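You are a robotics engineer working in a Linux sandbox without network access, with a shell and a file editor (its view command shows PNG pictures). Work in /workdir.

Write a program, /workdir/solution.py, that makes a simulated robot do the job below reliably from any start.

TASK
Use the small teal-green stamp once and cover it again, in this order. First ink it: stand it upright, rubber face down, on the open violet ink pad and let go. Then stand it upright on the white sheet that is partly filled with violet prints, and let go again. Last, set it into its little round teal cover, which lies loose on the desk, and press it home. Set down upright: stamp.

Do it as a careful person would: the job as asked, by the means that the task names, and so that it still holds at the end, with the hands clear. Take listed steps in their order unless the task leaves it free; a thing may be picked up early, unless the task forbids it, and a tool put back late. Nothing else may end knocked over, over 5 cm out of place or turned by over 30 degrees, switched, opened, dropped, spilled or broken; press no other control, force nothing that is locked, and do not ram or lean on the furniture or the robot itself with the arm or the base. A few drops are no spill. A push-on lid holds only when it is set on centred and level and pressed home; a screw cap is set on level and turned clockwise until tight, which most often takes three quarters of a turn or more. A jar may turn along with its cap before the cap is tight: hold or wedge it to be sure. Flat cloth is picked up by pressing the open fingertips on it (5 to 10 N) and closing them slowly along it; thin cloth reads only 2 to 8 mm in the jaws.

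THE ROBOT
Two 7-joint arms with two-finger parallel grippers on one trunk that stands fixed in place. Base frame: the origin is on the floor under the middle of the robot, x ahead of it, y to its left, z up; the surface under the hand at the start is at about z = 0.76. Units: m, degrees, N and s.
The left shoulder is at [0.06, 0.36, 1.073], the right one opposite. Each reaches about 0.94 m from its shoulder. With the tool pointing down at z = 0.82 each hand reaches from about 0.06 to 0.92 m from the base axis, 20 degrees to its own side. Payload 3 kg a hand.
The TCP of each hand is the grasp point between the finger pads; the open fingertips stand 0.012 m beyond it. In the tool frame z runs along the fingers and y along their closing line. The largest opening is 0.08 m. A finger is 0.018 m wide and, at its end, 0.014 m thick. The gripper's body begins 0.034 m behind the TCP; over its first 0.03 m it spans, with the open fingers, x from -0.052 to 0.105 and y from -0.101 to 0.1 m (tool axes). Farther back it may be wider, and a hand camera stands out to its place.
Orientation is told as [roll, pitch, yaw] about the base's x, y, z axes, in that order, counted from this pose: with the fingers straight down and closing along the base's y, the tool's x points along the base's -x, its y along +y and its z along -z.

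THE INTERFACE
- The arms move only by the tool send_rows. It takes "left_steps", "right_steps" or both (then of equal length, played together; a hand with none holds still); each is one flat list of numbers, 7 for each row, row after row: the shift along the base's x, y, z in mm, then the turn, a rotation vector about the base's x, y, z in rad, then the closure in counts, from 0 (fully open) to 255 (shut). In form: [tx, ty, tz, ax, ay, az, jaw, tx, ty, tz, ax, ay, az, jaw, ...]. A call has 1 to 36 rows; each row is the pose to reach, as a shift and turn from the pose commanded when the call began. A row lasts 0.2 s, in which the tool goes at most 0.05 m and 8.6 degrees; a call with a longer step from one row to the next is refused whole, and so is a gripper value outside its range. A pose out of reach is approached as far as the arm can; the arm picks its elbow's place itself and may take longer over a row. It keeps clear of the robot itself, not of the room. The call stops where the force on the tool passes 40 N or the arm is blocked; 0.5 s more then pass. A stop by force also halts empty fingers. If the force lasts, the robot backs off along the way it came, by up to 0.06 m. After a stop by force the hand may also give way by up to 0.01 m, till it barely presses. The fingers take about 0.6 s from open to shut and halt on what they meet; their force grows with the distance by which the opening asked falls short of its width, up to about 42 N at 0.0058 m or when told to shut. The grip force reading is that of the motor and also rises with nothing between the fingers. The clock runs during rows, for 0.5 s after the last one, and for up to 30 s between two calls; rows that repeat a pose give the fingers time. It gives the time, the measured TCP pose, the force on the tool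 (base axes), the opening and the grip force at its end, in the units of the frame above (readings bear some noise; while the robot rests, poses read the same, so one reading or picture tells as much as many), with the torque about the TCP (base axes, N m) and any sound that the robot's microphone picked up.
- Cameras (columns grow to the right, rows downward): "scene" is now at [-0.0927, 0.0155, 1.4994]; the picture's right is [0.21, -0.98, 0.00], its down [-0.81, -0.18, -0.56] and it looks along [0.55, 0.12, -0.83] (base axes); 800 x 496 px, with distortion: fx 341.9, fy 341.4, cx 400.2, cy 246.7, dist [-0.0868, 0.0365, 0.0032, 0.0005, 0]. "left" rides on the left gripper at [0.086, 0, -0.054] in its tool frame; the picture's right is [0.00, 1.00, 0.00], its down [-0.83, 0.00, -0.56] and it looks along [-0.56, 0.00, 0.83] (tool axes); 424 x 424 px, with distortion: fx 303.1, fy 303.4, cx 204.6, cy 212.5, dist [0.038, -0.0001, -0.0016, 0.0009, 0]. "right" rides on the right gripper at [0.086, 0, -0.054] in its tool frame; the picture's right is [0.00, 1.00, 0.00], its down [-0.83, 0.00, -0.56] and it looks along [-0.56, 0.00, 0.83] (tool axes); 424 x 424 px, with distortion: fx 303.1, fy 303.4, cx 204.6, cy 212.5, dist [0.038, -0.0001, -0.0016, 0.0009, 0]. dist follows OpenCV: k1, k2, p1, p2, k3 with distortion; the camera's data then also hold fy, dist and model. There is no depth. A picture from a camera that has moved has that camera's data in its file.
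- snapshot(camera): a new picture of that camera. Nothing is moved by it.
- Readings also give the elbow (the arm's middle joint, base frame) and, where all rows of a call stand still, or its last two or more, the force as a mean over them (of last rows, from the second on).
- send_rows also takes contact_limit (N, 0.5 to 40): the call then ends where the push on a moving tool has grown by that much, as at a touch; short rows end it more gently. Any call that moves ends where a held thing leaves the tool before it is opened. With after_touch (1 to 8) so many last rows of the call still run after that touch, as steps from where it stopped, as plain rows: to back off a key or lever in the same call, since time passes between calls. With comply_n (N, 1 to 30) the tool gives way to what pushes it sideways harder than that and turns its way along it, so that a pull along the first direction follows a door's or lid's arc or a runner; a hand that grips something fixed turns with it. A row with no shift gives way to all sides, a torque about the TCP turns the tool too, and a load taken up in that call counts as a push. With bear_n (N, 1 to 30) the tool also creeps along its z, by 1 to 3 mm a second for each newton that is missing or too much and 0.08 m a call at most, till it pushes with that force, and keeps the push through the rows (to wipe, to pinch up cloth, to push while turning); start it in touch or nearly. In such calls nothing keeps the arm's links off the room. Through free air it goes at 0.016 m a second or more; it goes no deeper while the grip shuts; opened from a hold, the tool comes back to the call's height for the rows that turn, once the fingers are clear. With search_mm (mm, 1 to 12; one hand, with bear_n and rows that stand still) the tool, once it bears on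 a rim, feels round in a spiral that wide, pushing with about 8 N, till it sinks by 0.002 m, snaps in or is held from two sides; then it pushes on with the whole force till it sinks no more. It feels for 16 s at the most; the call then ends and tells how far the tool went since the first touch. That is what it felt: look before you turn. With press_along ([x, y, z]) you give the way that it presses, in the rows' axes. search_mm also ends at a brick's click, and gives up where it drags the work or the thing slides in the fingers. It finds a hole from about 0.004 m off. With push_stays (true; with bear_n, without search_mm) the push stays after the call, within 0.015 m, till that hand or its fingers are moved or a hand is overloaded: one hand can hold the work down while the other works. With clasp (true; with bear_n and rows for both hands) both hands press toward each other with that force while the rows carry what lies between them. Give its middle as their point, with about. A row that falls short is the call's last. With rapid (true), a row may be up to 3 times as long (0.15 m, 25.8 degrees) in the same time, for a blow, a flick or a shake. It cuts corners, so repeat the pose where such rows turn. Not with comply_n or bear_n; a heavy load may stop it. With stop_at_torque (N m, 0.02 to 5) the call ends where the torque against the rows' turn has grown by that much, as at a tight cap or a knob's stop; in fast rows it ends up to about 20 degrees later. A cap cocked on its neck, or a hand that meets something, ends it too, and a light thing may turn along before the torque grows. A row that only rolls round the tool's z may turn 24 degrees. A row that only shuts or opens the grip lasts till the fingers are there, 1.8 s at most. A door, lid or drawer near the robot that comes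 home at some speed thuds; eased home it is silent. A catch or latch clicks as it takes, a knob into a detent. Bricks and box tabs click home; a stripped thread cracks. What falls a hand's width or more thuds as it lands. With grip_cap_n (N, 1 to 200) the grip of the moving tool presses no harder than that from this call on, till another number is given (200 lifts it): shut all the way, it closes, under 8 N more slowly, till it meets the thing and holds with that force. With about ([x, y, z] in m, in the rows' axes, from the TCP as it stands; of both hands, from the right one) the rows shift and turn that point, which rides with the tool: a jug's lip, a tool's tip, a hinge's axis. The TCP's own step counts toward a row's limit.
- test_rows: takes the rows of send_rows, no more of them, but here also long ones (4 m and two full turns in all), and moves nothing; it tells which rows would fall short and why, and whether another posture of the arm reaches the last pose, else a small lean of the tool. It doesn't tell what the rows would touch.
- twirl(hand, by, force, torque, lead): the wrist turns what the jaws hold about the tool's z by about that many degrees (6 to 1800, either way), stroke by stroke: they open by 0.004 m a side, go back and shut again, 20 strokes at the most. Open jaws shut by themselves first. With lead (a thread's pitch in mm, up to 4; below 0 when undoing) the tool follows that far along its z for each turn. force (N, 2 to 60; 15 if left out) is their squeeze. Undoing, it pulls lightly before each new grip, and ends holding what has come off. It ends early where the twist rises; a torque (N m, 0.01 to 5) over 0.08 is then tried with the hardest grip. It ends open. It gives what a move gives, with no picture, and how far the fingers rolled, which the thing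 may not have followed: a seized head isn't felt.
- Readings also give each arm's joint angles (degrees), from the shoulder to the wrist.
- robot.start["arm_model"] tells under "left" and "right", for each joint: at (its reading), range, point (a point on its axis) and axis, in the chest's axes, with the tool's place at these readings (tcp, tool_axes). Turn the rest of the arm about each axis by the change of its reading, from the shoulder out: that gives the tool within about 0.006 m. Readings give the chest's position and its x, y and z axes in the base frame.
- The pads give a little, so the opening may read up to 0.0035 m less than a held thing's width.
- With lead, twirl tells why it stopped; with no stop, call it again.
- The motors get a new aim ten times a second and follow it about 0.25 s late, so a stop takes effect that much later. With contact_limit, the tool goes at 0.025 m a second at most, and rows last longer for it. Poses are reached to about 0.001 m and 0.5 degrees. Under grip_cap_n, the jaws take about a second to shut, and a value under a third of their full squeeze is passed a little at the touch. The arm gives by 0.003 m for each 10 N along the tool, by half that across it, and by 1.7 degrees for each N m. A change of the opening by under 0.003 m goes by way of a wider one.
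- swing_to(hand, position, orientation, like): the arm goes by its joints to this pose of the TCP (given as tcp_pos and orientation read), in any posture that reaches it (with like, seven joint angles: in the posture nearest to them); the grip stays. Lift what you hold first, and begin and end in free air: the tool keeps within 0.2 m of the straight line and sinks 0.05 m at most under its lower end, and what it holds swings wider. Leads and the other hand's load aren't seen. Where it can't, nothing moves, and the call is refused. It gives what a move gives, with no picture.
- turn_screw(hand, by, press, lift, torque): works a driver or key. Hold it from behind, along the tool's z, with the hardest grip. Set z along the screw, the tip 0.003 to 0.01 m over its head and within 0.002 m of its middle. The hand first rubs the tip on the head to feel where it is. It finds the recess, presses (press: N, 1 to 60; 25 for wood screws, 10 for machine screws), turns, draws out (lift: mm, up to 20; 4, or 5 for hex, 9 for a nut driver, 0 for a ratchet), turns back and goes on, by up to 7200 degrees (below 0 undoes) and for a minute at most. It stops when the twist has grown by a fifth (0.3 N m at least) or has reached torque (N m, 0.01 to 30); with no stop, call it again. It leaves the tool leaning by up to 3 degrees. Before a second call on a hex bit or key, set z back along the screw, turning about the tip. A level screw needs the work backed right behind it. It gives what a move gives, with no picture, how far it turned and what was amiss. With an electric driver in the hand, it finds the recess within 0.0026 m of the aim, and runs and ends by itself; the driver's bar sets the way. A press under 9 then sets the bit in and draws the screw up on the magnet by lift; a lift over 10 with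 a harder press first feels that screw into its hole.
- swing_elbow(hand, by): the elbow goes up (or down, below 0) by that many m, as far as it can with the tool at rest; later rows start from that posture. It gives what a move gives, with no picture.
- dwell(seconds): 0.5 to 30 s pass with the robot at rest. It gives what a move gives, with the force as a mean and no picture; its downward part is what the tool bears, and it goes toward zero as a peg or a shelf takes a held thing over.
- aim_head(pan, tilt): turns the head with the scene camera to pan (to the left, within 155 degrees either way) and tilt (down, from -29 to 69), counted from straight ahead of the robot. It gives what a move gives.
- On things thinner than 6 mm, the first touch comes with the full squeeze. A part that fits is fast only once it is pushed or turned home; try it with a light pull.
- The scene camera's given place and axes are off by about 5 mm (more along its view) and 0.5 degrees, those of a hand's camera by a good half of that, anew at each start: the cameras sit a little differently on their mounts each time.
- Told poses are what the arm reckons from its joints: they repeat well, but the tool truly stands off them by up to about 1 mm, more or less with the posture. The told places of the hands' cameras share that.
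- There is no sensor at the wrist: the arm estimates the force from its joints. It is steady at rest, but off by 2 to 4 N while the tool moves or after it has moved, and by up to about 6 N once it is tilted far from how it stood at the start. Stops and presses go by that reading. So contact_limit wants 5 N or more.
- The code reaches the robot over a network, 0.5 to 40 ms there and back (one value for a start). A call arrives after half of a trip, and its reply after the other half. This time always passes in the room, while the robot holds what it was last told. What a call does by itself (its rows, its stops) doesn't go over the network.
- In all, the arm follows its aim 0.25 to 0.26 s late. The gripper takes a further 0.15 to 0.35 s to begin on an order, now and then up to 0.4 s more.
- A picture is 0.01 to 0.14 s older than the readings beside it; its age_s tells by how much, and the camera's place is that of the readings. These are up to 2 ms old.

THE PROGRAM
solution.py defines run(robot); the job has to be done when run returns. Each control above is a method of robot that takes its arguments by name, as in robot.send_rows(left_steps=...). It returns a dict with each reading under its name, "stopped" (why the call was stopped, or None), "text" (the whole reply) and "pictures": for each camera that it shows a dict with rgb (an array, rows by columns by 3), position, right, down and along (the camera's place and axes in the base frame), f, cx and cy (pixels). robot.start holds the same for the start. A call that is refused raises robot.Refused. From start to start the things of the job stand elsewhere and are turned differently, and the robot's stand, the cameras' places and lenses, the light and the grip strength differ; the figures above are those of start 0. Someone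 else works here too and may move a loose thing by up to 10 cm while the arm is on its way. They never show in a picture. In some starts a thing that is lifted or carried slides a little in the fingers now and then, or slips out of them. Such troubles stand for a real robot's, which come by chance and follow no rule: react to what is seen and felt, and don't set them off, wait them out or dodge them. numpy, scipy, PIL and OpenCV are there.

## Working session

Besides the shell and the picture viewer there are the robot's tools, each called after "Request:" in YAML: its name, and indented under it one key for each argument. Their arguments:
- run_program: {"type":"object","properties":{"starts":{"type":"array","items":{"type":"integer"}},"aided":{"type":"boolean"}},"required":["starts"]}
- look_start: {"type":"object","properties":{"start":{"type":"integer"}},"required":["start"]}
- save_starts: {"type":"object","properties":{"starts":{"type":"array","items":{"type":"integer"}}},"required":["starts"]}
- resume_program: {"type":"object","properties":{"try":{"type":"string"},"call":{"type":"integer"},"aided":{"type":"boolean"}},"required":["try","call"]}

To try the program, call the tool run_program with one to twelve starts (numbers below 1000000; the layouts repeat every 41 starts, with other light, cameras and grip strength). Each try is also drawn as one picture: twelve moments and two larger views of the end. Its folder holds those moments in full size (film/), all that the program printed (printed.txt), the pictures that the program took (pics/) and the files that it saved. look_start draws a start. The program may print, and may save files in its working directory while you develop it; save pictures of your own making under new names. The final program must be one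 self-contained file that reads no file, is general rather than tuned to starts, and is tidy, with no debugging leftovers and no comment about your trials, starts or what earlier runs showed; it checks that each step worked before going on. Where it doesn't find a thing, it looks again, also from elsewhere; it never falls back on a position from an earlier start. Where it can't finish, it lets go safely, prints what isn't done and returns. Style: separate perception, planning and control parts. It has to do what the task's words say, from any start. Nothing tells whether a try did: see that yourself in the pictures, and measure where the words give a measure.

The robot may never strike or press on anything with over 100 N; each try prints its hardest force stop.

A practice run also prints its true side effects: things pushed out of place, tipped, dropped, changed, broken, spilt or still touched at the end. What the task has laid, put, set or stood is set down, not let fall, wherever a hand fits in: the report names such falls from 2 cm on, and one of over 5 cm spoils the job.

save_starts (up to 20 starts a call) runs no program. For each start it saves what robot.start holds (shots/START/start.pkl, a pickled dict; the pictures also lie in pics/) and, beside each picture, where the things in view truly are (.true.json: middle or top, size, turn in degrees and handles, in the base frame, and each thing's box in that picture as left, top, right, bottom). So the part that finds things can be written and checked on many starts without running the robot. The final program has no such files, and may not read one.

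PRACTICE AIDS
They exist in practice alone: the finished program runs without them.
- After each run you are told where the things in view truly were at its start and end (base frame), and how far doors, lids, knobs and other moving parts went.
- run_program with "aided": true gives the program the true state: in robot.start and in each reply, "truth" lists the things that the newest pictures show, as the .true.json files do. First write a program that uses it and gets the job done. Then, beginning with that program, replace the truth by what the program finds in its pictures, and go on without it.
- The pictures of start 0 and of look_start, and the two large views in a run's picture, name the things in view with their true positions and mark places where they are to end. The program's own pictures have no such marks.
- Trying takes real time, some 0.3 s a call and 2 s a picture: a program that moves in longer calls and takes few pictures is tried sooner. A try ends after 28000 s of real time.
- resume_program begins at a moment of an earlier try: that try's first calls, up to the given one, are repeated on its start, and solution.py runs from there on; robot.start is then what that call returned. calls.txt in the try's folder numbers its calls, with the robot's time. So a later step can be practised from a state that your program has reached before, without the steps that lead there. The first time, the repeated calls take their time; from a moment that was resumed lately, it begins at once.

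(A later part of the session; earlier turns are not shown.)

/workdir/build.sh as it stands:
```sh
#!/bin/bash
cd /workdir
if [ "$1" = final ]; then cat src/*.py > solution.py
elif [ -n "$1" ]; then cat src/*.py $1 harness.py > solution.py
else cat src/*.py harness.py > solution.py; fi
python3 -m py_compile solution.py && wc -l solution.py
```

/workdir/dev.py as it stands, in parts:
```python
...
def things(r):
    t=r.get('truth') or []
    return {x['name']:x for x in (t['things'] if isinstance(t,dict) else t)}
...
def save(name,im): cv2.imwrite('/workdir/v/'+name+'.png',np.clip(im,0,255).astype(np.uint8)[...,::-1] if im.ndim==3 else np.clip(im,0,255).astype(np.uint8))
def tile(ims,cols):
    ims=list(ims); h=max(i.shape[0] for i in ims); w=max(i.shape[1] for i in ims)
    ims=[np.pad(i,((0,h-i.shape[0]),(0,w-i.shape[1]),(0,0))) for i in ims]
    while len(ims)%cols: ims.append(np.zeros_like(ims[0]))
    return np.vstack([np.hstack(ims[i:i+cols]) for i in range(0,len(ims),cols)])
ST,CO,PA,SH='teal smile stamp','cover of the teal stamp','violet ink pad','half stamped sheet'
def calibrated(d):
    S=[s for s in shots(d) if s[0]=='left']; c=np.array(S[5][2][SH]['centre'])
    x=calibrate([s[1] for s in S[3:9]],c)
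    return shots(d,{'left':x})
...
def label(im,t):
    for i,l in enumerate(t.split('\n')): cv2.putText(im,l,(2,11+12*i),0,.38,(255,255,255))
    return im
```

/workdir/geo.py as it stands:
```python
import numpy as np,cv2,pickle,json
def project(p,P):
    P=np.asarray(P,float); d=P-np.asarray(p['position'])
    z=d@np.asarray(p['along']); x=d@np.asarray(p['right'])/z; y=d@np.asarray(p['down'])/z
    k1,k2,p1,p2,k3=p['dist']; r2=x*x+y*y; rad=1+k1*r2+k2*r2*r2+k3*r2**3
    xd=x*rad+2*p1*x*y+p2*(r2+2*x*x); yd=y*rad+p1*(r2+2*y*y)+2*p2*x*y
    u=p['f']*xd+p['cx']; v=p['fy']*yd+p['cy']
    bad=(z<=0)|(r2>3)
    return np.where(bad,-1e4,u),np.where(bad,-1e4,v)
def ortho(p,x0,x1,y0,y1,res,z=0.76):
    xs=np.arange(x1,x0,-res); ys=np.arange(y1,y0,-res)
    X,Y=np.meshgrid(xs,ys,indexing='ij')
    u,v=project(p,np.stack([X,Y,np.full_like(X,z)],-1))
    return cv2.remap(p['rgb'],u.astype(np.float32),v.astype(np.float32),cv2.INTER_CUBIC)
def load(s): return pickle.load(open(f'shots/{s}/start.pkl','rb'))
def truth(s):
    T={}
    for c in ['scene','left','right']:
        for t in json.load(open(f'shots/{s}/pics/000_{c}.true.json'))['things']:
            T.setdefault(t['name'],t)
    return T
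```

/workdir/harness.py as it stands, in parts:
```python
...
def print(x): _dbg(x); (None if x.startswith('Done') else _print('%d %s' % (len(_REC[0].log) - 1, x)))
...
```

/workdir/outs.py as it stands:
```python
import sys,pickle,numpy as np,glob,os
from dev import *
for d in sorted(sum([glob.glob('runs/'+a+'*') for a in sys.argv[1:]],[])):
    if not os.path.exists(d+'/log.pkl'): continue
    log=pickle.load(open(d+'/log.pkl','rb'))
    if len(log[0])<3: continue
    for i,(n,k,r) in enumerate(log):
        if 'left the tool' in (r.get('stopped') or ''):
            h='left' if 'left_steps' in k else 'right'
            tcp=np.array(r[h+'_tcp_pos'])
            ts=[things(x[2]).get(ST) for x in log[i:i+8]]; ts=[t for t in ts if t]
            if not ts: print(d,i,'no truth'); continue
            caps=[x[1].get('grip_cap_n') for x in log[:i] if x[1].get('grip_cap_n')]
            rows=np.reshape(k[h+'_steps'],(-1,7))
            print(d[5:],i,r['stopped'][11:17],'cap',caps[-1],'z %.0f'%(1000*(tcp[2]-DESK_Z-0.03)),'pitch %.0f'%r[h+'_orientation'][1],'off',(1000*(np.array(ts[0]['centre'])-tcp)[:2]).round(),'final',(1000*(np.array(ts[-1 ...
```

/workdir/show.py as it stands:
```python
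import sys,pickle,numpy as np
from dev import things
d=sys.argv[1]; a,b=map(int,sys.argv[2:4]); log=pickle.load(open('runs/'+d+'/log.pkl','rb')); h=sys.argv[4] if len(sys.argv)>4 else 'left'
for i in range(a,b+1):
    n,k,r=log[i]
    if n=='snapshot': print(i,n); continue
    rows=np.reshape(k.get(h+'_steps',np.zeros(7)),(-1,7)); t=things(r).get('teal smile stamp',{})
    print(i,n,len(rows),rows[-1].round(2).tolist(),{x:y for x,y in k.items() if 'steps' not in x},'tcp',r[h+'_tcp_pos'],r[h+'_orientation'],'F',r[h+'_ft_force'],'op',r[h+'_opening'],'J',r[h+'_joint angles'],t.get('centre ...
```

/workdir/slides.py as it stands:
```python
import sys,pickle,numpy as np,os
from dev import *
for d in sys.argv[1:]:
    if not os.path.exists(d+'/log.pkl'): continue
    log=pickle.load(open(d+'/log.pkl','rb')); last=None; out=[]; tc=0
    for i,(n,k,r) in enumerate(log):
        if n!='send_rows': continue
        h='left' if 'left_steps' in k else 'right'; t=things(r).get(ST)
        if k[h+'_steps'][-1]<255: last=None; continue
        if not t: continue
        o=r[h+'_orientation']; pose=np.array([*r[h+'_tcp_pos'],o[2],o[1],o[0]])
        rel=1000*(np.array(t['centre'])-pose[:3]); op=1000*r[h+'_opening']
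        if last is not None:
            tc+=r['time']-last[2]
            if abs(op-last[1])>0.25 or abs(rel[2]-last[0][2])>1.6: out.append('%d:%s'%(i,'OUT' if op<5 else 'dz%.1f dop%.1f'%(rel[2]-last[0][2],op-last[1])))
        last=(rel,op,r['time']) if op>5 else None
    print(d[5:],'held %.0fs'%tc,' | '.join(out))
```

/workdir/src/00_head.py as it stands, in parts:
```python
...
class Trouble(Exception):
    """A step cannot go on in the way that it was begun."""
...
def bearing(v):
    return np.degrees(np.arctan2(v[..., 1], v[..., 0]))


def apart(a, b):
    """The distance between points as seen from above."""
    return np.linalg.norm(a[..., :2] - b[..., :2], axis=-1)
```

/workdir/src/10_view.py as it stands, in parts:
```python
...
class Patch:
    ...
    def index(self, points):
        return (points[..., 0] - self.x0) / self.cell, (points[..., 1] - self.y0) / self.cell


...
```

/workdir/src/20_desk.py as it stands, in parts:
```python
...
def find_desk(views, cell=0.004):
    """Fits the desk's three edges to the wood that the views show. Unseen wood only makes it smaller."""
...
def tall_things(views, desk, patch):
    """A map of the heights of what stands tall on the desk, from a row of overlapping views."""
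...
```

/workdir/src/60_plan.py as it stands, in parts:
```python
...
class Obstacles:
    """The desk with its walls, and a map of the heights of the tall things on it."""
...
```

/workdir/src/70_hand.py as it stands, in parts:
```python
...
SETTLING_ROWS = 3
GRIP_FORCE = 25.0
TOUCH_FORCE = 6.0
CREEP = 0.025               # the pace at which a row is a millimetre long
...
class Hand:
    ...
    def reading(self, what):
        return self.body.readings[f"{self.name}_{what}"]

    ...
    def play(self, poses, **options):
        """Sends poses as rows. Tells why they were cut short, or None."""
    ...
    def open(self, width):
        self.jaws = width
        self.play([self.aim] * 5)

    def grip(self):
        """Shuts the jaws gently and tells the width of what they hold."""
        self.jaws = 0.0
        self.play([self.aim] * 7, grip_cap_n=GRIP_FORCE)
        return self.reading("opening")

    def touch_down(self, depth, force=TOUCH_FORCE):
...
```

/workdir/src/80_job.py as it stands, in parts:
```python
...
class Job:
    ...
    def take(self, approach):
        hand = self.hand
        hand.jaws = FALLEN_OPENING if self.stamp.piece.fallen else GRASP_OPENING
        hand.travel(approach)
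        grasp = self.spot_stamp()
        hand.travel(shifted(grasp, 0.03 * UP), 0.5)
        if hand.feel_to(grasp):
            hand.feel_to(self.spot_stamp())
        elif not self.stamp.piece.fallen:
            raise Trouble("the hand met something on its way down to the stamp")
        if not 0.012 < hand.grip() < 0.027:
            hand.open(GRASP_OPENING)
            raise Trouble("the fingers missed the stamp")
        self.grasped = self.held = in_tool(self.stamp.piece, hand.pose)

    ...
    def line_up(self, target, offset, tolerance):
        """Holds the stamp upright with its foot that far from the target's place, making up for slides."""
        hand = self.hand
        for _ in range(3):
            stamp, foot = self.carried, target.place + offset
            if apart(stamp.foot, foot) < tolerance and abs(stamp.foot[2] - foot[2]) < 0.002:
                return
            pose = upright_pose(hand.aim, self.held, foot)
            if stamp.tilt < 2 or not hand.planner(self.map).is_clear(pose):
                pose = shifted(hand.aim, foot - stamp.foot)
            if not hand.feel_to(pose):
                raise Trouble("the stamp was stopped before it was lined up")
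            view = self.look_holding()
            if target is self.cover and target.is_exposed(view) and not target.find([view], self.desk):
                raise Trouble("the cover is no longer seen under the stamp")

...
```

View /workdir/runs/028_start24/film.png

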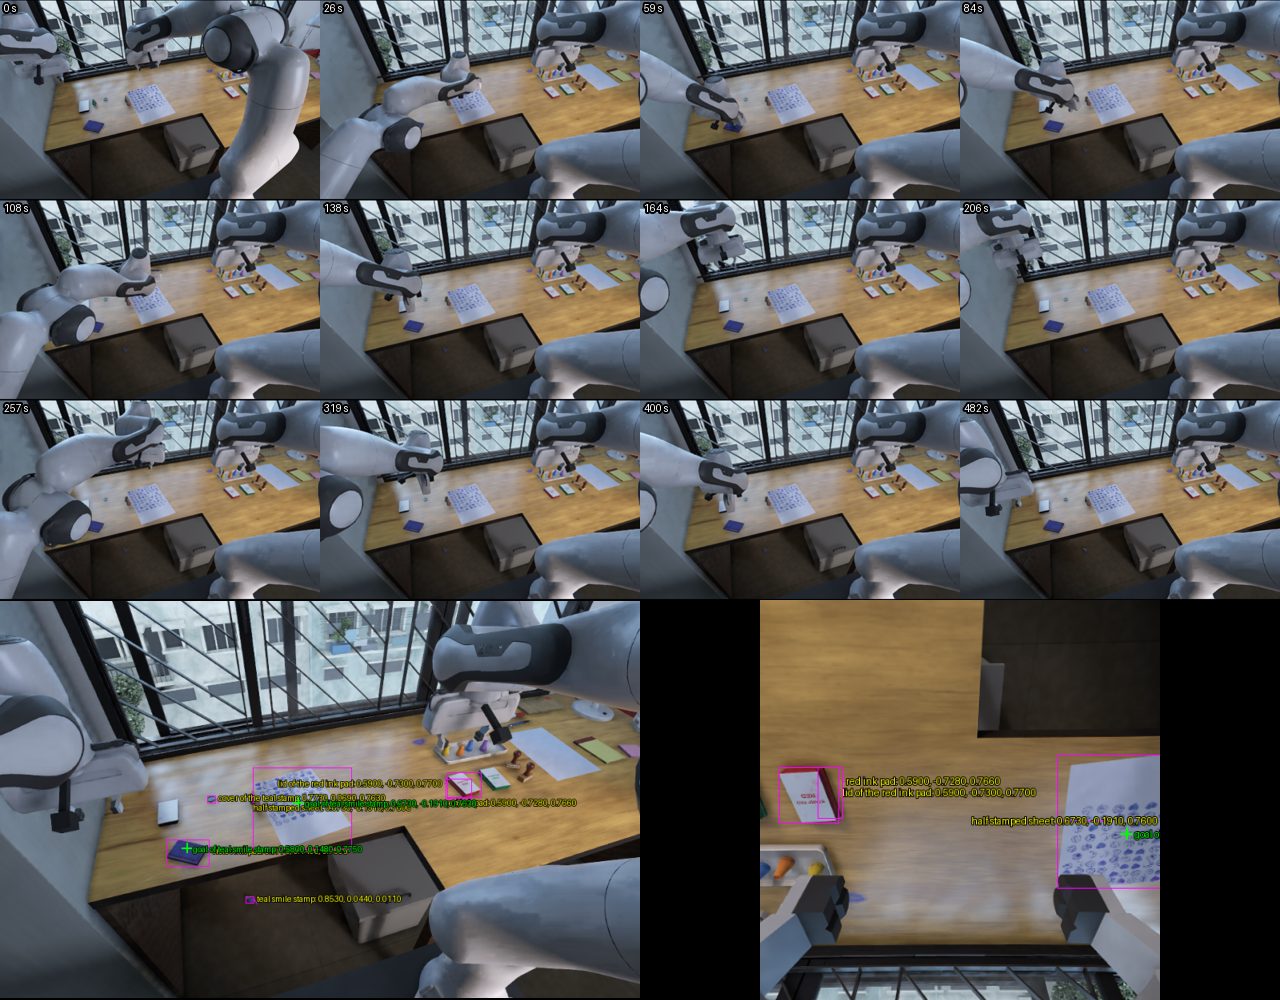

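```bash
cd /workdir && rm -rf src_bak3 && cp -r src src_bak3 && python3 - <<'E'
import re
def sub(f,a,b,n=1):
    s=open(f).read(); assert s.count(a)>=1,(f,a); assert n is None or s.count(a)==n,(f,a,s.count(a)); open(f,'w').write(s.replace(a,b))
f='src/70_hand.py'
sub(f,"GRIP_FORCE = 25.0\n","LIGHT_GRIP = 5.0            # for carrying: squeezed hard, a tapered thing that slips shoots off like a pip\nFIRM_GRIP = 25.0            # for pressing\n")
sub(f,'''    def grip(self):
        """Shuts the jaws gently and tells the width of what they hold."""
        self.jaws = 0.0
        self.play([self.aim] * 7, grip_cap_n=GRIP_FORCE)
        return self.reading("opening")
''','''    def grip(self, force):
        """Shuts the jaws with that force and tells the width of what they hold."""
        rows = 4 if self.holding else 10
        self.jaws = 0.0
        self.play([self.aim] * rows, grip_cap_n=force)
        return self.reading("opening")
''')
f='src/80_job.py'
sub(f,"hand.grip() <","hand.grip(LIGHT_GRIP) <")
sub(f,'''                raise Trouble("the stamp was stopped before it was lined up")
''','''                raise Trouble("the stamp was stopped before it was lined up")
            hand.grip(FIRM_GRIP)
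''')
E
grep -n "GRIP" src/*; ./build.sh
```

```text
src/70_hand.py:6:LIGHT_GRIP = 5.0            # for carrying: squeezed hard, a tapered thing that slips shoots off like a pip
src/70_hand.py:7:FIRM_GRIP = 25.0            # for pressing
src/80_job.py:157:        if not 0.012 < hand.grip(LIGHT_GRIP) < 0.027:
src/80_job.py:233:            hand.grip(FIRM_GRIP)
1909 solution.py
```

Request:
run_program:
  starts: [24,3,33,38]
  aided: true

```text
start 24: the program ran to its end; ended at 239 s after 129 calls; force stops 0; side effects: none; picture: runs/029_start24/film.png
truly, at the start (base frame, m): teal smile stamp middle [0.752, 0.138, 0.78], turned -133.0 degrees; violet ink pad middle [0.577, 0.149, 0.766], turned -32.0 degrees; half stamped sheet middle [0.673, -0.191, 0.76], its own corners [[0.513, -0.105, 0.76], [0.539, -0.314, 0.76], [0.834, -0.277, 0.76], [0.808, -0.069, 0.761]], 100% lying open; cover of the teal stamp middle [0.773, 0.069, 0.763], turned 170.0 degrees; pink wink stamp middle [0.688, -0.065, 0.782], turned -50.0 degrees; cream heart stamp middle [0.721, -0.059, 0.782], turned -100.0 degrees; cover of the pink stamp middle [0.688, -0.065, 0.763], turned -50.0 degrees; cover of the cream stamp middle [0.721, -0.059, 0.763], turned -100.0 degrees; lid of the violet ink pad middle [0.75, 0.2, 0.766], turned -90.0 degrees
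truly, at the end (base frame, m): teal smile stamp middle [0.773, 0.069, 0.782], turned -153.0 degrees; violet ink pad middle [0.578, 0.149, 0.766], turned -32.0 degrees; half stamped sheet middle [0.672, -0.191, 0.76], its own corners [[0.513, -0.104, 0.76], [0.537, -0.312, 0.76], [0.832, -0.278, 0.76], [0.808, -0.069, 0.761]], 100% lying open; cover of the teal stamp middle [0.773, 0.069, 0.763], turned 170.0 degrees; lid of the red ink pad middle [0.59, -0.73, 0.77], turned -86.0 degrees; red ink pad middle [0.59, -0.728, 0.766], turned -86.0 degrees
29 On the way to the violet ink pad: the left arm was stopped in row 8 (left hand): the held thing left the tool; the commanded pose is now the measured one.
38 On the way to the violet ink pad: the stamp is not where it was.
86 On the way to the teal cover: the left arm was stopped in row 12 (left hand): the held thing left the tool; the commanded pose is now the measured one.
101 On the way to the teal cover: the left arm was stopped in row 13 (left hand): the held thing left the tool; the commanded pose is now the measured one.
129 calls, pictures 39, cpu 17

start 3: the program ran to its end; ended at 151 s after 78 calls; force stops 0; side effects: none; picture: runs/029_start3/film.png
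truly, at the start (base frame, m): teal smile stamp middle [0.217, 0.698, 0.78], turned 28.0 degrees; violet ink pad middle [0.551, 0.643, 0.766], turned -59.0 degrees; half stamped sheet middle [0.576, 0.377, 0.76], its own corners [[0.402, 0.324, 0.76], [0.567, 0.195, 0.76], [0.75, 0.429, 0.76], [0.584, 0.558, 0.761]], 100% lying open; cover of the teal stamp middle [0.695, 0.637, 0.763], turned -75.0 degrees; lid of the violet ink pad middle [0.353, 0.707, 0.766], turned -45.0 degrees
truly, at the end (base frame, m): teal smile stamp middle [0.694, 0.637, 0.782], turned -115.0 degrees; violet ink pad middle [0.552, 0.643, 0.766], turned -59.0 degrees; half stamped sheet middle [0.57, 0.374, 0.76], its own corners [[0.399, 0.313, 0.76], [0.571, 0.192, 0.76], [0.742, 0.436, 0.76], [0.57, 0.556, 0.761]], 100% lying open; cover of the teal stamp middle [0.694, 0.637, 0.763], turned -75.0 degrees; pink wink stamp middle [0.497, 0.476, 0.782], turned -5.0 degrees; cover of the pink stamp middle [0.497, 0.476, 0.763], turned -5.0 degrees; cream heart stamp middle [0.516, 0.504, 0.782], turned -55.0 degrees
78 calls, pictures 24, cpu 13

start 33: the program ran to its end; ended at 143 s after 80 calls; force stops 0; side effects: none; picture: runs/029_start33/film.png
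truly, at the start (base frame, m): teal smile stamp middle [0.863, 0.103, 0.78], turned 154.0 degrees; violet ink pad middle [0.719, 0.062, 0.766], turned 43.0 degrees; half stamped sheet middle [0.673, -0.191, 0.76], its own corners [[0.513, -0.105, 0.76], [0.539, -0.314, 0.76], [0.834, -0.277, 0.76], [0.808, -0.069, 0.761]], 100% lying open; cover of the teal stamp middle [0.792, -0.05, 0.763], turned -155.0 degrees; pink wink stamp middle [0.688, -0.065, 0.782], turned -50.0 degrees; lid of the violet ink pad middle [0.75, 0.2, 0.766], turned -90.0 degrees; cover of the pink stamp middle [0.688, -0.065, 0.763], turned -50.0 degrees; cream heart stamp middle [0.721, -0.059, 0.782], turned -100.0 degrees; cover of the cream stamp middle [0.721, -0.059, 0.763], turned -100.0 degrees
truly, at the end (base frame, m): teal smile stamp middle [0.791, -0.05, 0.782], turned 125.0 degrees; violet ink pad middle [0.72, 0.062, 0.766], turned 43.0 degrees; half stamped sheet middle [0.673, -0.189, 0.76], its own corners [[0.515, -0.099, 0.76], [0.536, -0.308, 0.76], [0.831, -0.278, 0.76], [0.81, -0.069, 0.761]], 100% lying open; cover of the teal stamp middle [0.791, -0.05, 0.763], turned -155.0 degrees; lid of the red ink pad middle [0.59, -0.73, 0.77], turned -86.0 degrees; red ink pad middle [0.59, -0.728, 0.766], turned -86.0 degrees
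80 calls, pictures 25, cpu 14

start 38: the program ran to its end; ended at 238 s after 121 calls; force stops 0; side effects: none; picture: runs/029_start38/film.png
truly, at the start (base frame, m): teal smile stamp middle [0.588, 0.221, 0.78], turned 78.0 degrees; violet ink pad middle [0.567, 0.091, 0.766], turned 152.0 degrees; half stamped sheet middle [0.673, -0.091, 0.76], its own corners [[0.513, -0.005, 0.76], [0.539, -0.214, 0.76], [0.834, -0.177, 0.76], [0.808, 0.031, 0.761]], 100% lying open; cover of the teal stamp middle [0.713, 0.136, 0.763], turned -97.0 degrees; pink wink stamp middle [0.688, 0.035, 0.782], turned -50.0 degrees; lid of the violet ink pad middle [0.75, 0.3, 0.766], turned -90.0 degrees; cream heart stamp middle [0.721, 0.041, 0.782], turned -100.0 degrees; lid of the red ink pad middle [0.59, -0.63, 0.77], turned -86.0 degrees; red ink pad middle [0.59, -0.628, 0.766], turned -86.0 degrees
truly, at the end (base frame, m): teal smile stamp middle [0.713, 0.135, 0.782], turned 35.0 degrees; violet ink pad middle [0.568, 0.09, 0.766], turned 152.0 degrees; half stamped sheet middle [0.672, -0.088, 0.76], its own corners [[0.516, 0.006, 0.76], [0.531, -0.203, 0.76], [0.828, -0.182, 0.76], [0.812, 0.028, 0.761]], 100% lying open; cover of the teal stamp middle [0.713, 0.135, 0.763], turned -97.0 degrees; lid of the red ink pad middle [0.59, -0.63, 0.77], turned -86.0 degrees; red ink pad middle [0.59, -0.628, 0.766], turned -86.0 degrees; lid of the green ink pad middle [0.585, -0.75, 0.77], turned -93.0 degrees; green ink pad middle [0.585, -0.748, 0.766], turned -93.0 degrees
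29 On the way to the violet ink pad: the left arm was stopped in row 19 (left hand): the held thing left the tool; the commanded pose is now the measured one.
80 On the way to the teal cover: the left arm was stopped in row 8 (left hand): the held thing left the tool; the commanded pose is now the measured one.
121 calls, pictures 35, cpu 15
```

```bash
cd /workdir && python3 outs.py 029; python3 slides.py runs/029*; grep -h "look_holding\|dab\|snap" runs/029_start33/debug.txt runs/029_start3/debug.txt | cut -c1-150; python3 show.py 029_start24 27 30 | cut -c1-260
```

```text
029_start24 29 row 8  cap 5.0 z 34 pitch 0 off [30.  3.] final [30.  3.] z 20 tilt 0
029_start24 86 row 12 cap 5.0 z 34 pitch -0 off [-26. -68.] final [-26. -68.] z 20 tilt 0
029_start24 101 row 13 cap 5.0 z 34 pitch 0 off [ -4. -65.] final [ -4. -65.] z 20 tilt 0
029_start38 29 row 19 cap 5.0 z 34 pitch 0 off [ 8. 38.] final [ 8. 38.] z 32 tilt 0
029_start38 80 row 8  cap 5.0 z 34 pitch 0 off [-46. -15.] final [-46. -15.] z 11 tilt 101
029_start24 held 49s 29:dz-33.2 dop-14.6 | 54:dz0.1 dop-0.6 | 72:dz0.1 dop-0.8 | 86:OUT | 101:OUT | 120:dz0.0 dop-0.6
029_start3 held 46s 33:dz0.0 dop-0.6 | 51:dz0.0 dop-0.6 | 69:dz0.0 dop-0.6
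029_start33 held 44s 32:dz0.1 dop-0.5 | 50:dz0.1 dop-0.7 | 68:dz0.1 dop-0.5
029_start38 held 57s 29:OUT | 47:dz0.0 dop-0.5 | 61:dz-0.2 dop0.3 | 65:dz0.0 dop-0.8 | 79:dz-5.6 dop-1.7 | 80:OUT | 96:dz-9.0 dop0.0 | 112:dz0.1 dop-0.5 | 115:dz-0.5 dop-0.3 | 116:dz0.5 dop0.3
   30 look_holding foot [ 9.2  0.2 28.8] axis [-18.    0.1] sup 0.88 open 19.2 z 33.8 tilt 0.4 err [-1.1  0.1 -0.6] true tilt 0
   33 look_holding foot [ 9.2  0.3 28.8] axis [-17.9  -0.7] sup 0.73 open 18.7 z 16.8 tilt 0.9 err [-0.5  0.2 -0.6] true tilt 0
   35 dab True z 42.9 F [-2.5, 2.4, 11.4]
   48 look_holding foot [-0.4  0.1 30.6] axis [ 0.3 -0. ] sup 0.93 open 19.2 z 33.2 tilt 0.3 err [-0.1 -0.1 -1.2] true tilt 0
   51 look_holding foot [-0.4  0.3 30.5] axis [ 0.1 -1.2] sup 0.94 open 18.5 z 5.1 tilt 1.1 err [-0.3 -0.1 -1.2] true tilt 0
   53 dab True z 30.2 F [-1.7, 2.6, 10.2]
   66 look_holding foot [ 8.8  0.2 28.8] axis [-17.7   0.2] sup 0.90 open 19.2 z 33.5 tilt 0.4 err [-0.7  0.7 -0.8] true tilt 0
   69 look_holding foot [ 8.7  0.2 28.8] axis [-17.7   0.3] sup 0.65 open 18.7 z 11.4 tilt 0.4 err [-0.6  1.  -1. ] true tilt 0
   72 look_holding foot [ 8.7  0.2 28.8] axis [-17.7   0.4] sup 0.68 open 18.7 z 10.5 tilt 0.5 err [-0.7  1.1 -0.8] true tilt 0
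   [73 send_rows] heard: snap | stopped in row 14 (left hand): the force on the tool changed by as much as was asked; the 
   75 dab True z 31.6 F [-1.1, 0.7, 10.7]
   31 look_holding foot [ 0.  -0.  30.2] axis [-0.5 -0.2] sup 1.00 open 19.2 z 34.0 tilt 0.4 err [ 0.2  0.6 -0.4] true tilt 0
   34 look_holding foot [-0.5  0.1 30.3] axis [-0.1 -0.3] sup 1.00 open 18.6 z 16.3 tilt 0.1 err [ 0.1  0.4 -0. ] true tilt 0
   36 dab True z 43.3 F [-3.6, -2.2, 12.5]
   49 look_holding foot [-0.  -0.1 30.1] axis [-0.5  0.1] sup 0.55 open 19.4 z 33.4 tilt 0.6 err [ 0.2  1.4 -0.9] true tilt 0
   52 look_holding foot [ 0.4 -0.2 30.4] axis [-1.   1.2] sup 0.94 open 18.8 z 5.2 tilt 1.6 err [-0.6  1.1 -1.1] true tilt 0
   54 dab True z 30.2 F [-2.9, 1.3, 11.5]
   67 look_holding foot [-0.1 -0.1 29.7] axis [0.5 0.6] sup 0.88 open 19.4 z 34.5 tilt 1.0 err [-0.4  0.5 -0.9] true tilt 1
   70 look_holding foot [-0.1 -0.2 29.7] axis [0.6 1.5] sup 0.73 open 18.8 z 10.9 tilt 1.7 err [-0.2  0.4 -0.4] true tilt 1
   [71 send_rows] heard: snap | stopped in row 14 (left hand): the force on the tool changed by as much as was asked; the 
   73 dab True z 31.3 F [-3.4, -1.5, 11.6]
27 send_rows 5 [-0.47, 0.36, -0.2, 0.0, -0.0, 0.0, 95.62] {'contact_limit': 10.0} tcp [0.7513, 0.1376, 0.7903] [0.4, -0.1, -59.8] F [-0.8, 1.2, -1.2] op 0.05 J [9.4, 53.2, 10.9, 80.6, -12.3, 47.0, -35.4] [0.752, 0.138, 0.78] 0 
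28 send_rows 10 [0.0, 0.0, 0.0, 0.0, 0.0, 0.0, 255.0] {'grip_cap_n': 5.0} tcp [0.7513, 0.1375, 0.7904] [0.4, -0.1, -59.8] F [-0.2, 0.7, -0.7] op 0.0196 J [9.4, 53.2, 10.9, 80.6, -12.3, 47.0, -35.4] [0.752, 0.137, 0.78] 1 
29 send_rows 20 [-172.3, 7.2, 33.7, -0.0, 0.01, -0.0, 255.0] {} tcp [0.7217, 0.1405, 0.8236] [0.4, 0.1, -60.2] F [-1.6, 1.0, 0.2] op 0.005 J [8.5, 44.8, 11.7, 90.7, -12.1, 45.6, -34.8] [0.752, 0.144, 0.78] 0 stopped in row 8 (left hand): the held t
30 send_rows 5 [0.0, 0.0, 0.0, 0.0, 0.0, 0.0, 95.62] {} tcp [0.7217, 0.14, 0.8232] [0.5, 0.2, -60.3] F [-0.1, 0.7, -1.2] op 0.05 J [8.6, 44.7, 11.7, 90.8, -12.2, 45.5, -34.8] [0.752, 0.144, 0.78] 0 
```

```bash
cd /workdir && cat > creep.py <<'E'
import sys,pickle,numpy as np,glob
from dev import *
for d in sys.argv[1:]:
    log=pickle.load(open('runs/'+d+'/log.pkl','rb')); first=None; last=None; t=0; print(d)
    for i,(n,k,r) in enumerate(log):
        T=things(r); t=r.get('time',t); s=T.get('half stamped sheet')
        if not s: continue
        c=np.array(s['own_corners']); a=bearing(c[3]-c[0]+c[2]-c[1]); m=c.mean(0)
        if first is None: first=(m,a); last=(m,a,i,t)
        if np.linalg.norm(m-last[0])>0.0012 or abs(a-last[1])>0.6:
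            st=T.get(ST,{})
            print('  call %d-%d t %.0f-%.0f shift %s turn %.1f stamp %s op %s'%(last[2],i,last[3],t,(1000*(m-first[0]))[:2].round(),a-first[1],st.get('centre'),r.get('left_opening')))
            last=(m,a,i,t)
        else: last=(last[0],last[1],i,t)
E
python3 creep.py 029_start3 028_start33 028_start36 028_start38
```

```text
029_start3
  call 52-53 t 102-103 shift [-2.  1.] turn 3.5 stamp [0.535, 0.309, 0.78] op 0.0188
  call 53-54 t 103-104 shift [-4. -1.] turn 3.5 stamp [0.534, 0.308, 0.781] op 0.0188
  call 54-55 t 104-106 shift [-5. -3.] turn 2.8 stamp [0.533, 0.298, 0.78] op 0.0498
028_start33
  call 100-101 t 184-186 shift [ 5. 11.] turn -7.1 stamp [0.604, -0.213, 0.78] op 0.0185
  call 101-102 t 186-187 shift [ 7. 16.] turn -11.2 stamp [0.603, -0.212, 0.781] op 0.0185
028_start36
  call 93-94 t 175-177 shift [-4.  8.] turn -4.2 stamp [0.651, -0.161, 0.78] op 0.0179
  call 94-95 t 177-177 shift [-7. 15.] turn -9.6 stamp [0.65, -0.16, 0.781] op 0.0179
028_start38
  call 93-94 t 168-170 shift [-2.  9.] turn -5.2 stamp [0.604, -0.105, 0.78] op 0.019
  call 94-95 t 170-171 shift [-3. 20.] turn -10.4 stamp [0.603, -0.104, 0.78] op 0.019
  call 95-96 t 171-172 shift [-4. 23.] turn -11.2 stamp [0.603, -0.108, 0.78] op 0.0501
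```

```bash
cd /workdir && cat > creep2.py <<'E'
import sys,pickle,numpy as np,glob,re,os
from dev import *
for d in sorted(sum([glob.glob('runs/'+a+'*') for a in sys.argv[1:]],[])):
    log=pickle.load(open(d+'/log.pkl','rb')); txt=open(d+'/debug.txt').read()
    for m in re.finditer(r'(\d+) dab (\w+) z (\S+) F (.*)',txt):
        i=int(m[1]); T=things(log[i][2])
        if ST not in T or 'half stamped sheet' not in T: continue
        def pose(j,step=-1):
            while 'half stamped sheet' not in things(log[j][2]): j+=step
            c=np.array(things(log[j][2])['half stamped sheet']['own_corners']); return c.mean(0),bearing(c[3]-c[0]+c[2]-c[1])
        if apart(pose(i)[0],np.array(T[ST]['centre']))>0.11 or float(m[3])>35: continue
        p=[pose(i+k) for k in (-2,-1,0,1,3)]
        lh=re.findall(r'look_holding.*tilt (\S+) err.*true tilt (\d+)',txt[:m.start()])[-1]
        r=log[i-1][2]; h='left' if 'left_steps' in log[i][1] else 'right'
        print(d[5:].ljust(12),'turn',[round(q[1]-p[0][1],1) for q in p[1:]],'shift %.0f'%(1000*apart(p[-1][0],p[0][0])),'tilt',lh,'F',m[4],'z',m[3],'op',r[h+'_opening'],'dt',[round(log[i+k][2].get('time',0)-log[i+k-1][2].get('time',log[i-3][2].get('time',0)),1) for k in (0,1)])
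E
python3 creep2.py 027 028 029 | sed 's/np.float64//g'
```

```text
027_start15  turn [(0.7), (0.9), (0.9), (0.9)] shift 3 tilt ('0.9', '1') F [-0.1, -0.3, 8.8] z 30.4 op 0.0187 dt [0.7, 1.9]
027_start19  turn [(0.0), (-1.1), (-2.5), (-2.5)] shift 11 tilt ('1.1', '0') F [-1.5, 1.5, 12.2] z 29.6 op 0.0187 dt [0.7, 2.0]
027_start20  turn [(-0.4), (0.5), (0.5), (0.5)] shift 3 tilt ('0.8', '0') F [-2.8, 1.3, 9.1] z 29.8 op 0.0188 dt [0.8, 1.7]
027_start23  turn [(0.0), (-0.1), (-0.1), (-0.1)] shift 1 tilt ('0.8', '0') F [-2.2, 0.5, 9.1] z 30.7 op 0.0192 dt [0.8, 1.9]
027_start24  turn [(0.0), (0.0), (0.0), (0.0)] shift 0 tilt ('1.2', '0') F [-2.2, 2.1, 8.7] z 31.5 op 0.0184 dt [0.7, 1.9]
027_start25  turn [(0.5), (-0.0), (-0.0), (-0.0)] shift 4 tilt ('1.0', '0') F [-1.2, 4.3, 6.2] z 30.5 op 0.0187 dt [0.7, 1.9]
027_start27  turn [(1.3), (0.2), (0.2), (0.2)] shift 1 tilt ('0.3', '0') F [-2.1, 1.4, 8.5] z 30.6 op 0.0189 dt [0.8, 1.9]
027_start28  turn [(0.0), (0.0), (0.0), (0.0)] shift 1 tilt ('0.4', '0') F [-0.2, 1.1, 7.5] z 30.5 op 0.0194 dt [0.7, 2.0]
027_start29  turn [(0.0), (-1.3), (-1.3), (-1.3)] shift 6 tilt ('1.6', '1') F [-3.1, 1.9, 11.5] z 29.1 op 0.0187 dt [0.8, 2.1]
027_start30  turn [(0.1), (1.1), (1.1), (1.1)] shift 2 tilt ('1.2', '0') F [-0.7, 1.9, 9.3] z 30.1 op 0.0187 dt [0.7, 1.9]
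027_start31  turn [(0.0), (-0.2), (-0.2), (-0.2)] shift 1 tilt ('0.4', '2') F [-0.5, -0.4, 9.2] z 29.7 op 0.0189 dt [0.7, 1.9]
028_start22  turn [(-1.6), (-2.2), (-2.2), (-2.2)] shift 1 tilt ('0.6', '0') F [0.7, 0.7, 7.7] z 29.5 op 0.0187 dt [0.7, 2.0]
028_start32  turn [(0.0), (-0.1), (-0.1), (-0.1)] shift 0 tilt ('1.2', '1') F [-1.7, 2.0, 6.7] z 30.9 op 0.0194 dt [0.9, 1.9]
028_start33  turn [(-7.1), (-11.2), (-11.1), (-11.1)] shift 18 tilt ('2.8', '2') F [-0.7, 1.6, 8.7] z 30.9 op 0.0185 dt [0.7, 2.0]
028_start35  turn [(0.0), (0.0), (0.0), (0.0)] shift 0 tilt ('0.4', '0') F [-0.5, -0.6, 6.3] z 33.7 op 0.0179 dt [0.7, 2.1]
028_start36  turn [(-4.2), (-9.6), (-9.6), (-9.6)] shift 16 tilt ('0.2', '1') F [-1.2, 0.1, 6.3] z 32.9 op 0.0179 dt [0.7, 1.9]
028_start37  turn [(-0.6), (-3.2), (-3.2), (-3.2)] shift 7 tilt ('0.8', '0') F [-1.7, 3.6, 8.8] z 30.3 op 0.0188 dt [0.8, 1.9]
028_start38  turn [(-5.2), (-10.4), (-11.2), (-11.2)] shift 23 tilt ('1.1', '2') F [-2.5, 0.9, 12.2] z 29.6 op 0.019 dt [0.8, 1.9]
028_start39  turn [(-0.5), (0.1), (0.1), (0.1)] shift 0 tilt ('0.3', '0') F [0.4, 1.4, 9.9] z 30.0 op 0.0189 dt [0.7, 1.9]
028_start4   turn [(0.0), (0.0), (0.0), (0.0)] shift 0 tilt ('1.1', '0') F [-0.3, 2.2, 7.2] z 30.3 op 0.0185 dt [0.8, 1.9]
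028_start40  turn [(-1.4), (-1.1), (-1.1), (-1.1)] shift 1 tilt ('0.7', '0') F [-1.7, 0.3, 7.8] z 29.9 op 0.0189 dt [0.7, 2.0]
029_start24  turn [(-0.2), (-0.4), (-0.4), (-0.4)] shift 1 tilt ('0.6', '1') F [-1.8, 1.6, 8.1] z 30.3 op 0.0188 dt [0.7, 1.9]
029_start3   turn [(3.5), (3.5), (2.8), (2.8)] shift 6 tilt ('1.6', '0') F [-2.9, 1.3, 11.5] z 30.2 op 0.0188 dt [0.7, 1.9]
029_start33  turn [(0.0), (-1.2), (-1.2), (-1.2)] shift 3 tilt ('1.1', '0') F [-1.7, 2.6, 10.2] z 30.2 op 0.0185 dt [0.8, 1.9]
029_start38  turn [(0.1), (-2.3), (-2.4), (-2.4)] shift 6 tilt ('0.4', '0') F [-1.5, 1.5, 8.5] z 31.2 op 0.0185 dt [0.7, 2.0]
```

```bash
cd /workdir && cat t21.py; cat t4.py; sed -n 40,80p dev.py; python3 show.py 028_start3 54 61 | cut -c1-250
```

```text
from t4 import *
rng=np.random.default_rng(int(sys.argv[1])); res=[]
for s in map(int,sys.argv[2:]):
    d,T,desk,ob,arm,q,pose=setup(s); _,_,_,_,rarm,rq,rpose=setup(s,'right')
    foot=lambda n:np.array([*T[n]['centre'][:2],.76])
    G=ob.patch.places()[::6,::6].reshape(-1,3); G=G[desk.holds(G,0.06)&(desk.local(G)[0]<desk.near+0.3)&(desk.local(G)[1]>desk.wall-0.85)]
    for n,t in T.items():
        if n==ST or 'size' not in t or max(t['size'])>0.4: continue
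        G=G[apart(G,np.array(t['centre']))>0.035+0.5*max(t['size'][:2])]
    P=Planner(arm,q,pose,0.05,ob); go(P,P.route_to_view(desk.place(desk.near+0.25,desk.wall-0.5),0.42)); q0,p0=P.joints,P.pose
    R=Planner(rarm,rq,rpose,0.05,ob); go(R,R.route_to_rest(0.14))
    pts=[foot(ST),foot(PA),foot(SH)-0.075*heading(desk.turn+15),foot(CO)]; out=''
    for k in range(6):
        i=k%3; m=pts[i]+rng.random()*(pts[i+1]-pts[i])+0.035*heading(rng.random()*360)
        if not desk.holds(m,0.015) or ob.to_tall_things(m)<0.02: continue
        st=lying(Piece(STAMP,m,UP),m,rng.random()*360)
        P.joints,P.pose=q0,p0; P.obstacles=ob; r=P.route_to_view(m,0.26,32,60)
        if r is not None: go(P,r)
        P.obstacles=R.obstacles=ob.changed(m,0.014,0.026); t0=time.time()
        for h,f in (('L',lambda:P.righting(st,ob)),('l',lambda:P.relaying(st,G,ob)),('R',lambda:R.righting(st,ob)),('r',lambda:R.relaying(st,G,ob))):
            c=f()
            if c: break
        res.append(h if c else 'N')
        if h!='L': out+=' | %s'%('NONE(%.2f w%.2f t%.2f)'%(apart(m,arm.shoulder),desk.wall-desk.local(m)[1],ob.to_tall_things(m)) if c is None else '%s%d c%d d%.2f %.0fs'%(h,c.transfer[0,4],c.cost,apart(c.goal,m),time.time()-t0))
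    if out: print(s,out,flush=True)
print({k:res.count(k) for k in 'LlRrN'})
from dev import *
import time,sys
def setup(s,hand='left'):
    d=load(s); T=truth(s)
    t,n,f,w=true_desk(T); desk=Desk(t,n,f,w)
    ob=Obstacles(desk)
    m=np.array(T['half stamped sheet']['centre'])
    for a,l in ((0.015,0.126),(0.048,0.132)): ob=ob.changed(m+a*heading(t)+l*heading(t+90),0.016,0.045)
    arm=Arm(d['arm_model'][hand],d['chest position'],d['chest axes'])
    o=d[hand+'_orientation']
    return d,T,desk,ob,arm,np.radians(d[hand+'_joint angles']),np.array([*d[hand+'_tcp_pos'],o[2],o[1],o[0]])
def go(P,path,tips=None):
    q,least,_=P.trace(P.joints,path[None],P.fingers,P.obstacles)
    P.joints,P.pose=q[0],path[-1]; return least[0]
np.set_printoptions(precision=3,suppress=True,linewidth=200)
if __name__=='__main__':
  for s in map(int,sys.argv[1:]):
    d,T,desk,ob,arm,q,pose=setup(s)
    foot=lambda n:np.array([*T[n]['centre'][:2],T[n].get('foot_top_z',[.76,.76])[1 if 'pad' in n else 0]])
    st=foot('teal smile stamp')
    P=Planner(arm,q,pose,0.08,ob.changed(st,0.014,0.04)); t0=time.time(); out=''
    for k in range(5):
        r=P.route_to_view(desk.place(desk.near+0.25,desk.wall-0.18-0.11*k),0.42)
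        out+=' none' if r is None else ' (%d %d %d)'%(r[-1,3],r[-1,4],1000*go(P,r))
    print(s,out,'%.1fs'%(time.time()-t0),end=' ')
    for n in ('violet ink pad','half stamped sheet','cover of the teal stamp'):
        t0=time.time(); P.obstacles=ob.changed(st,0.014,st[2]-.72)
        c=P.carry(st,foot(n),ob)
        if c is None: print('| NONE',end=' '); continue
        m=go(P,c.approach); P.obstacles=ob; P.fingers=finger_balls(0.02); m2=go(P,np.vstack([P.pose[None],c.transfer,shifted(c.transfer[-1],0.03*UP)[None]])); P.fingers=finger_balls(0.05)
        print('| p%d y%d>%d z%.2f m%d %d c%d %.1fs'%(c.transfer[0,4],c.transfer[0,3],c.transfer[-1,3],c.transfer[0,2],m*1000,m2*1000,c.cost,time.time()-t0),end=' ')
        st=foot(n)
    print()
    ims=[np.pad(i,((0,h-i.shape[0]),(0,w-i.shape[1]),(0,0))) for i in ims]
    while len(ims)%cols: ims.append(np.zeros_like(ims[0]))
    return np.vstack([np.hstack(ims[i:i+cols]) for i in range(0,len(ims),cols)])
ST,CO,PA,SH='teal smile stamp','cover of the teal stamp','violet ink pad','half stamped sheet'
def calibrated(d):
    S=[s for s in shots(d) if s[0]=='left']; c=np.array(S[5][2][SH]['centre'])
    x=calibrate([s[1] for s in S[3:9]],c)
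    return shots(d,{'left':x})
def draw(view,pieces,size=240,half=None):
    p=pieces[0]; c=view.project(p.middle); half=half or int(0.034*303/np.linalg.norm(p.middle-view.position)); k=size/(2*half)
    M=np.array([[-k,0,size/2+k*c[0]],[0,-k,size/2+k*c[1]]])
    im=view.rgb*1.4; im[~view.clear]*=[1,.6,.6]
    im=cv2.warpAffine(im,M,(size,size),flags=cv2.INTER_CUBIC)
    for p,col in zip(pieces,[(255,255,0),(255,0,255),(255,255,255)]):
        pts,n=outline(view,p)
        for u in view.project(p.foot+pts@p.frame)@M[:,:2].T+M[:,2]: cv2.circle(im,(int(round(u[0])),int(round(u[1]))),0,col,-1)
    return im
def label(im,t):
    for i,l in enumerate(t.split('\n')): cv2.putText(im,l,(2,11+12*i),0,.38,(255,255,255))
    return im
54 send_rows 14 [-37.44, 34.01, -92.14, -0.68, -0.17, 0.81, 140.25] {} tcp [0.5187, 0.5318, 0.8317] [0.4, 40.8, 129.1] F [-3.4, -2.0, -1.2] op 0.0359 J [-33.6, 18.7, 4.6, 136.3, 69.7, 41.8, 38.8] [0.53, 0.518, 0.771] 101 
55 snapshot
56 send_rows 6 [0.29, -0.13, -25.34, 0.0, -0.0, 0.0, 140.25] {} tcp [0.5194, 0.5313, 0.8075] [-0.2, 41.0, 128.7] F [-2.3, -1.2, 3.1] op 0.0359 J [-33.8, 22.6, 5.1, 134.9, 72.6, 40.5, 34.8] [0.532, 0.52, 0.771] 101 
57 send_rows 14 [-0.41, 0.37, -31.14, 0.0, 0.0, 0.0, 140.25] {'contact_limit': 10.0} tcp [0.5193, 0.5317, 0.8067] [0.0, 41.2, 128.8] F [-1.2, -1.8, -0.3] op 0.0359 J [-33.9, 22.8, 5.0, 134.7, 72.6, 40.9, 34.8] [0.532, 0.52, 0.771] 101 stopped in row 
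58 send_rows 7 [0.0, 0.0, 0.0, 0.0, 0.0, 0.0, 255.0] {'grip_cap_n': 25.0} tcp [0.5191, 0.5316, 0.807] [0.1, 41.0, 129.2] F [-1.8, -1.4, -1.0] op 0.0 J [-33.7, 22.6, 5.0, 134.9, 72.7, 40.5, 35.1] [0.534, 0.522, 0.771] 101 
59 send_rows 5 [0.0, 0.0, 0.0, 0.0, 0.0, 0.0, 95.62] {} tcp [0.5191, 0.5316, 0.8069] [0.1, 41.0, 129.2] F [-1.7, -1.4, -0.8] op 0.0502 J [-33.7, 22.6, 5.0, 134.9, 72.7, 40.5, 35.1] [0.534, 0.522, 0.771] 101 
60 send_rows 8 [0.0, 0.0, 53.3, 0.0, 0.0, 0.0, 95.62] {} tcp [0.519, 0.5316, 0.8598] [0.1, 41.0, 129.2] F [-2.7, -1.5, -1.1] op 0.0502 J [-33.1, 14.3, 3.9, 137.7, 67.5, 43.3, 42.3] [0.534, 0.522, 0.771] 101 
61 send_rows 20 [13.63, -30.82, 47.72, 0.57, -0.18, -1.92, 95.62] {} tcp [0.5327, 0.5005, 0.9072] [0.1, 12.1, 16.4] F [-0.6, -0.4, -0.1] op 0.0502 J [-21.8, 10.7, 5.3, 129.2, -1.4, 52.3, 0.8] [0.534, 0.522, 0.771] 101 
```

```bash
cd /workdir && cat > t30.py <<'E'
import sys
from dev import *
ims=[]
for d in sys.argv[1:]:
    S=[s for s in calibrated('runs/'+d) if s[0]=='left'][:5]; views=[s[1] for s in S]; T=S[-1][2]
    desk=find_desk(views); patch=Obstacles(desk).patch
    h=tall_things(views,desk,patch)
    c=(np.array(T['pink wink stamp']['centre'])+T['cream heart stamp']['centre'])/2
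    r,k=np.round(patch.index(c)).astype(int); n=18
    im=cv2.resize(np.clip(h[r-n:r+n,k-n:k+n]/0.06*255,0,255).astype(np.uint8),None,fx=6,fy=6,interpolation=cv2.INTER_NEAREST); im=np.dstack([im]*3).copy()
    for nm in ('pink wink stamp','cream heart stamp'):
        a,b=patch.index(np.array(T[nm]['centre'])); cv2.circle(im,(int((b-k+n+.5)*6),int((a-r+n+.5)*6)),int(12.8/4*6),(255,0,0),1)
    ims.append(label(im,d))
save('a',tile(ims,6))
E
python3 t30.py 028_start3 028_start4 028_start22 028_start24 028_start32 028_start33 028_start35 028_start36 028_start37 028_start38 028_start39 028_start40
```

```text
(no output)
```

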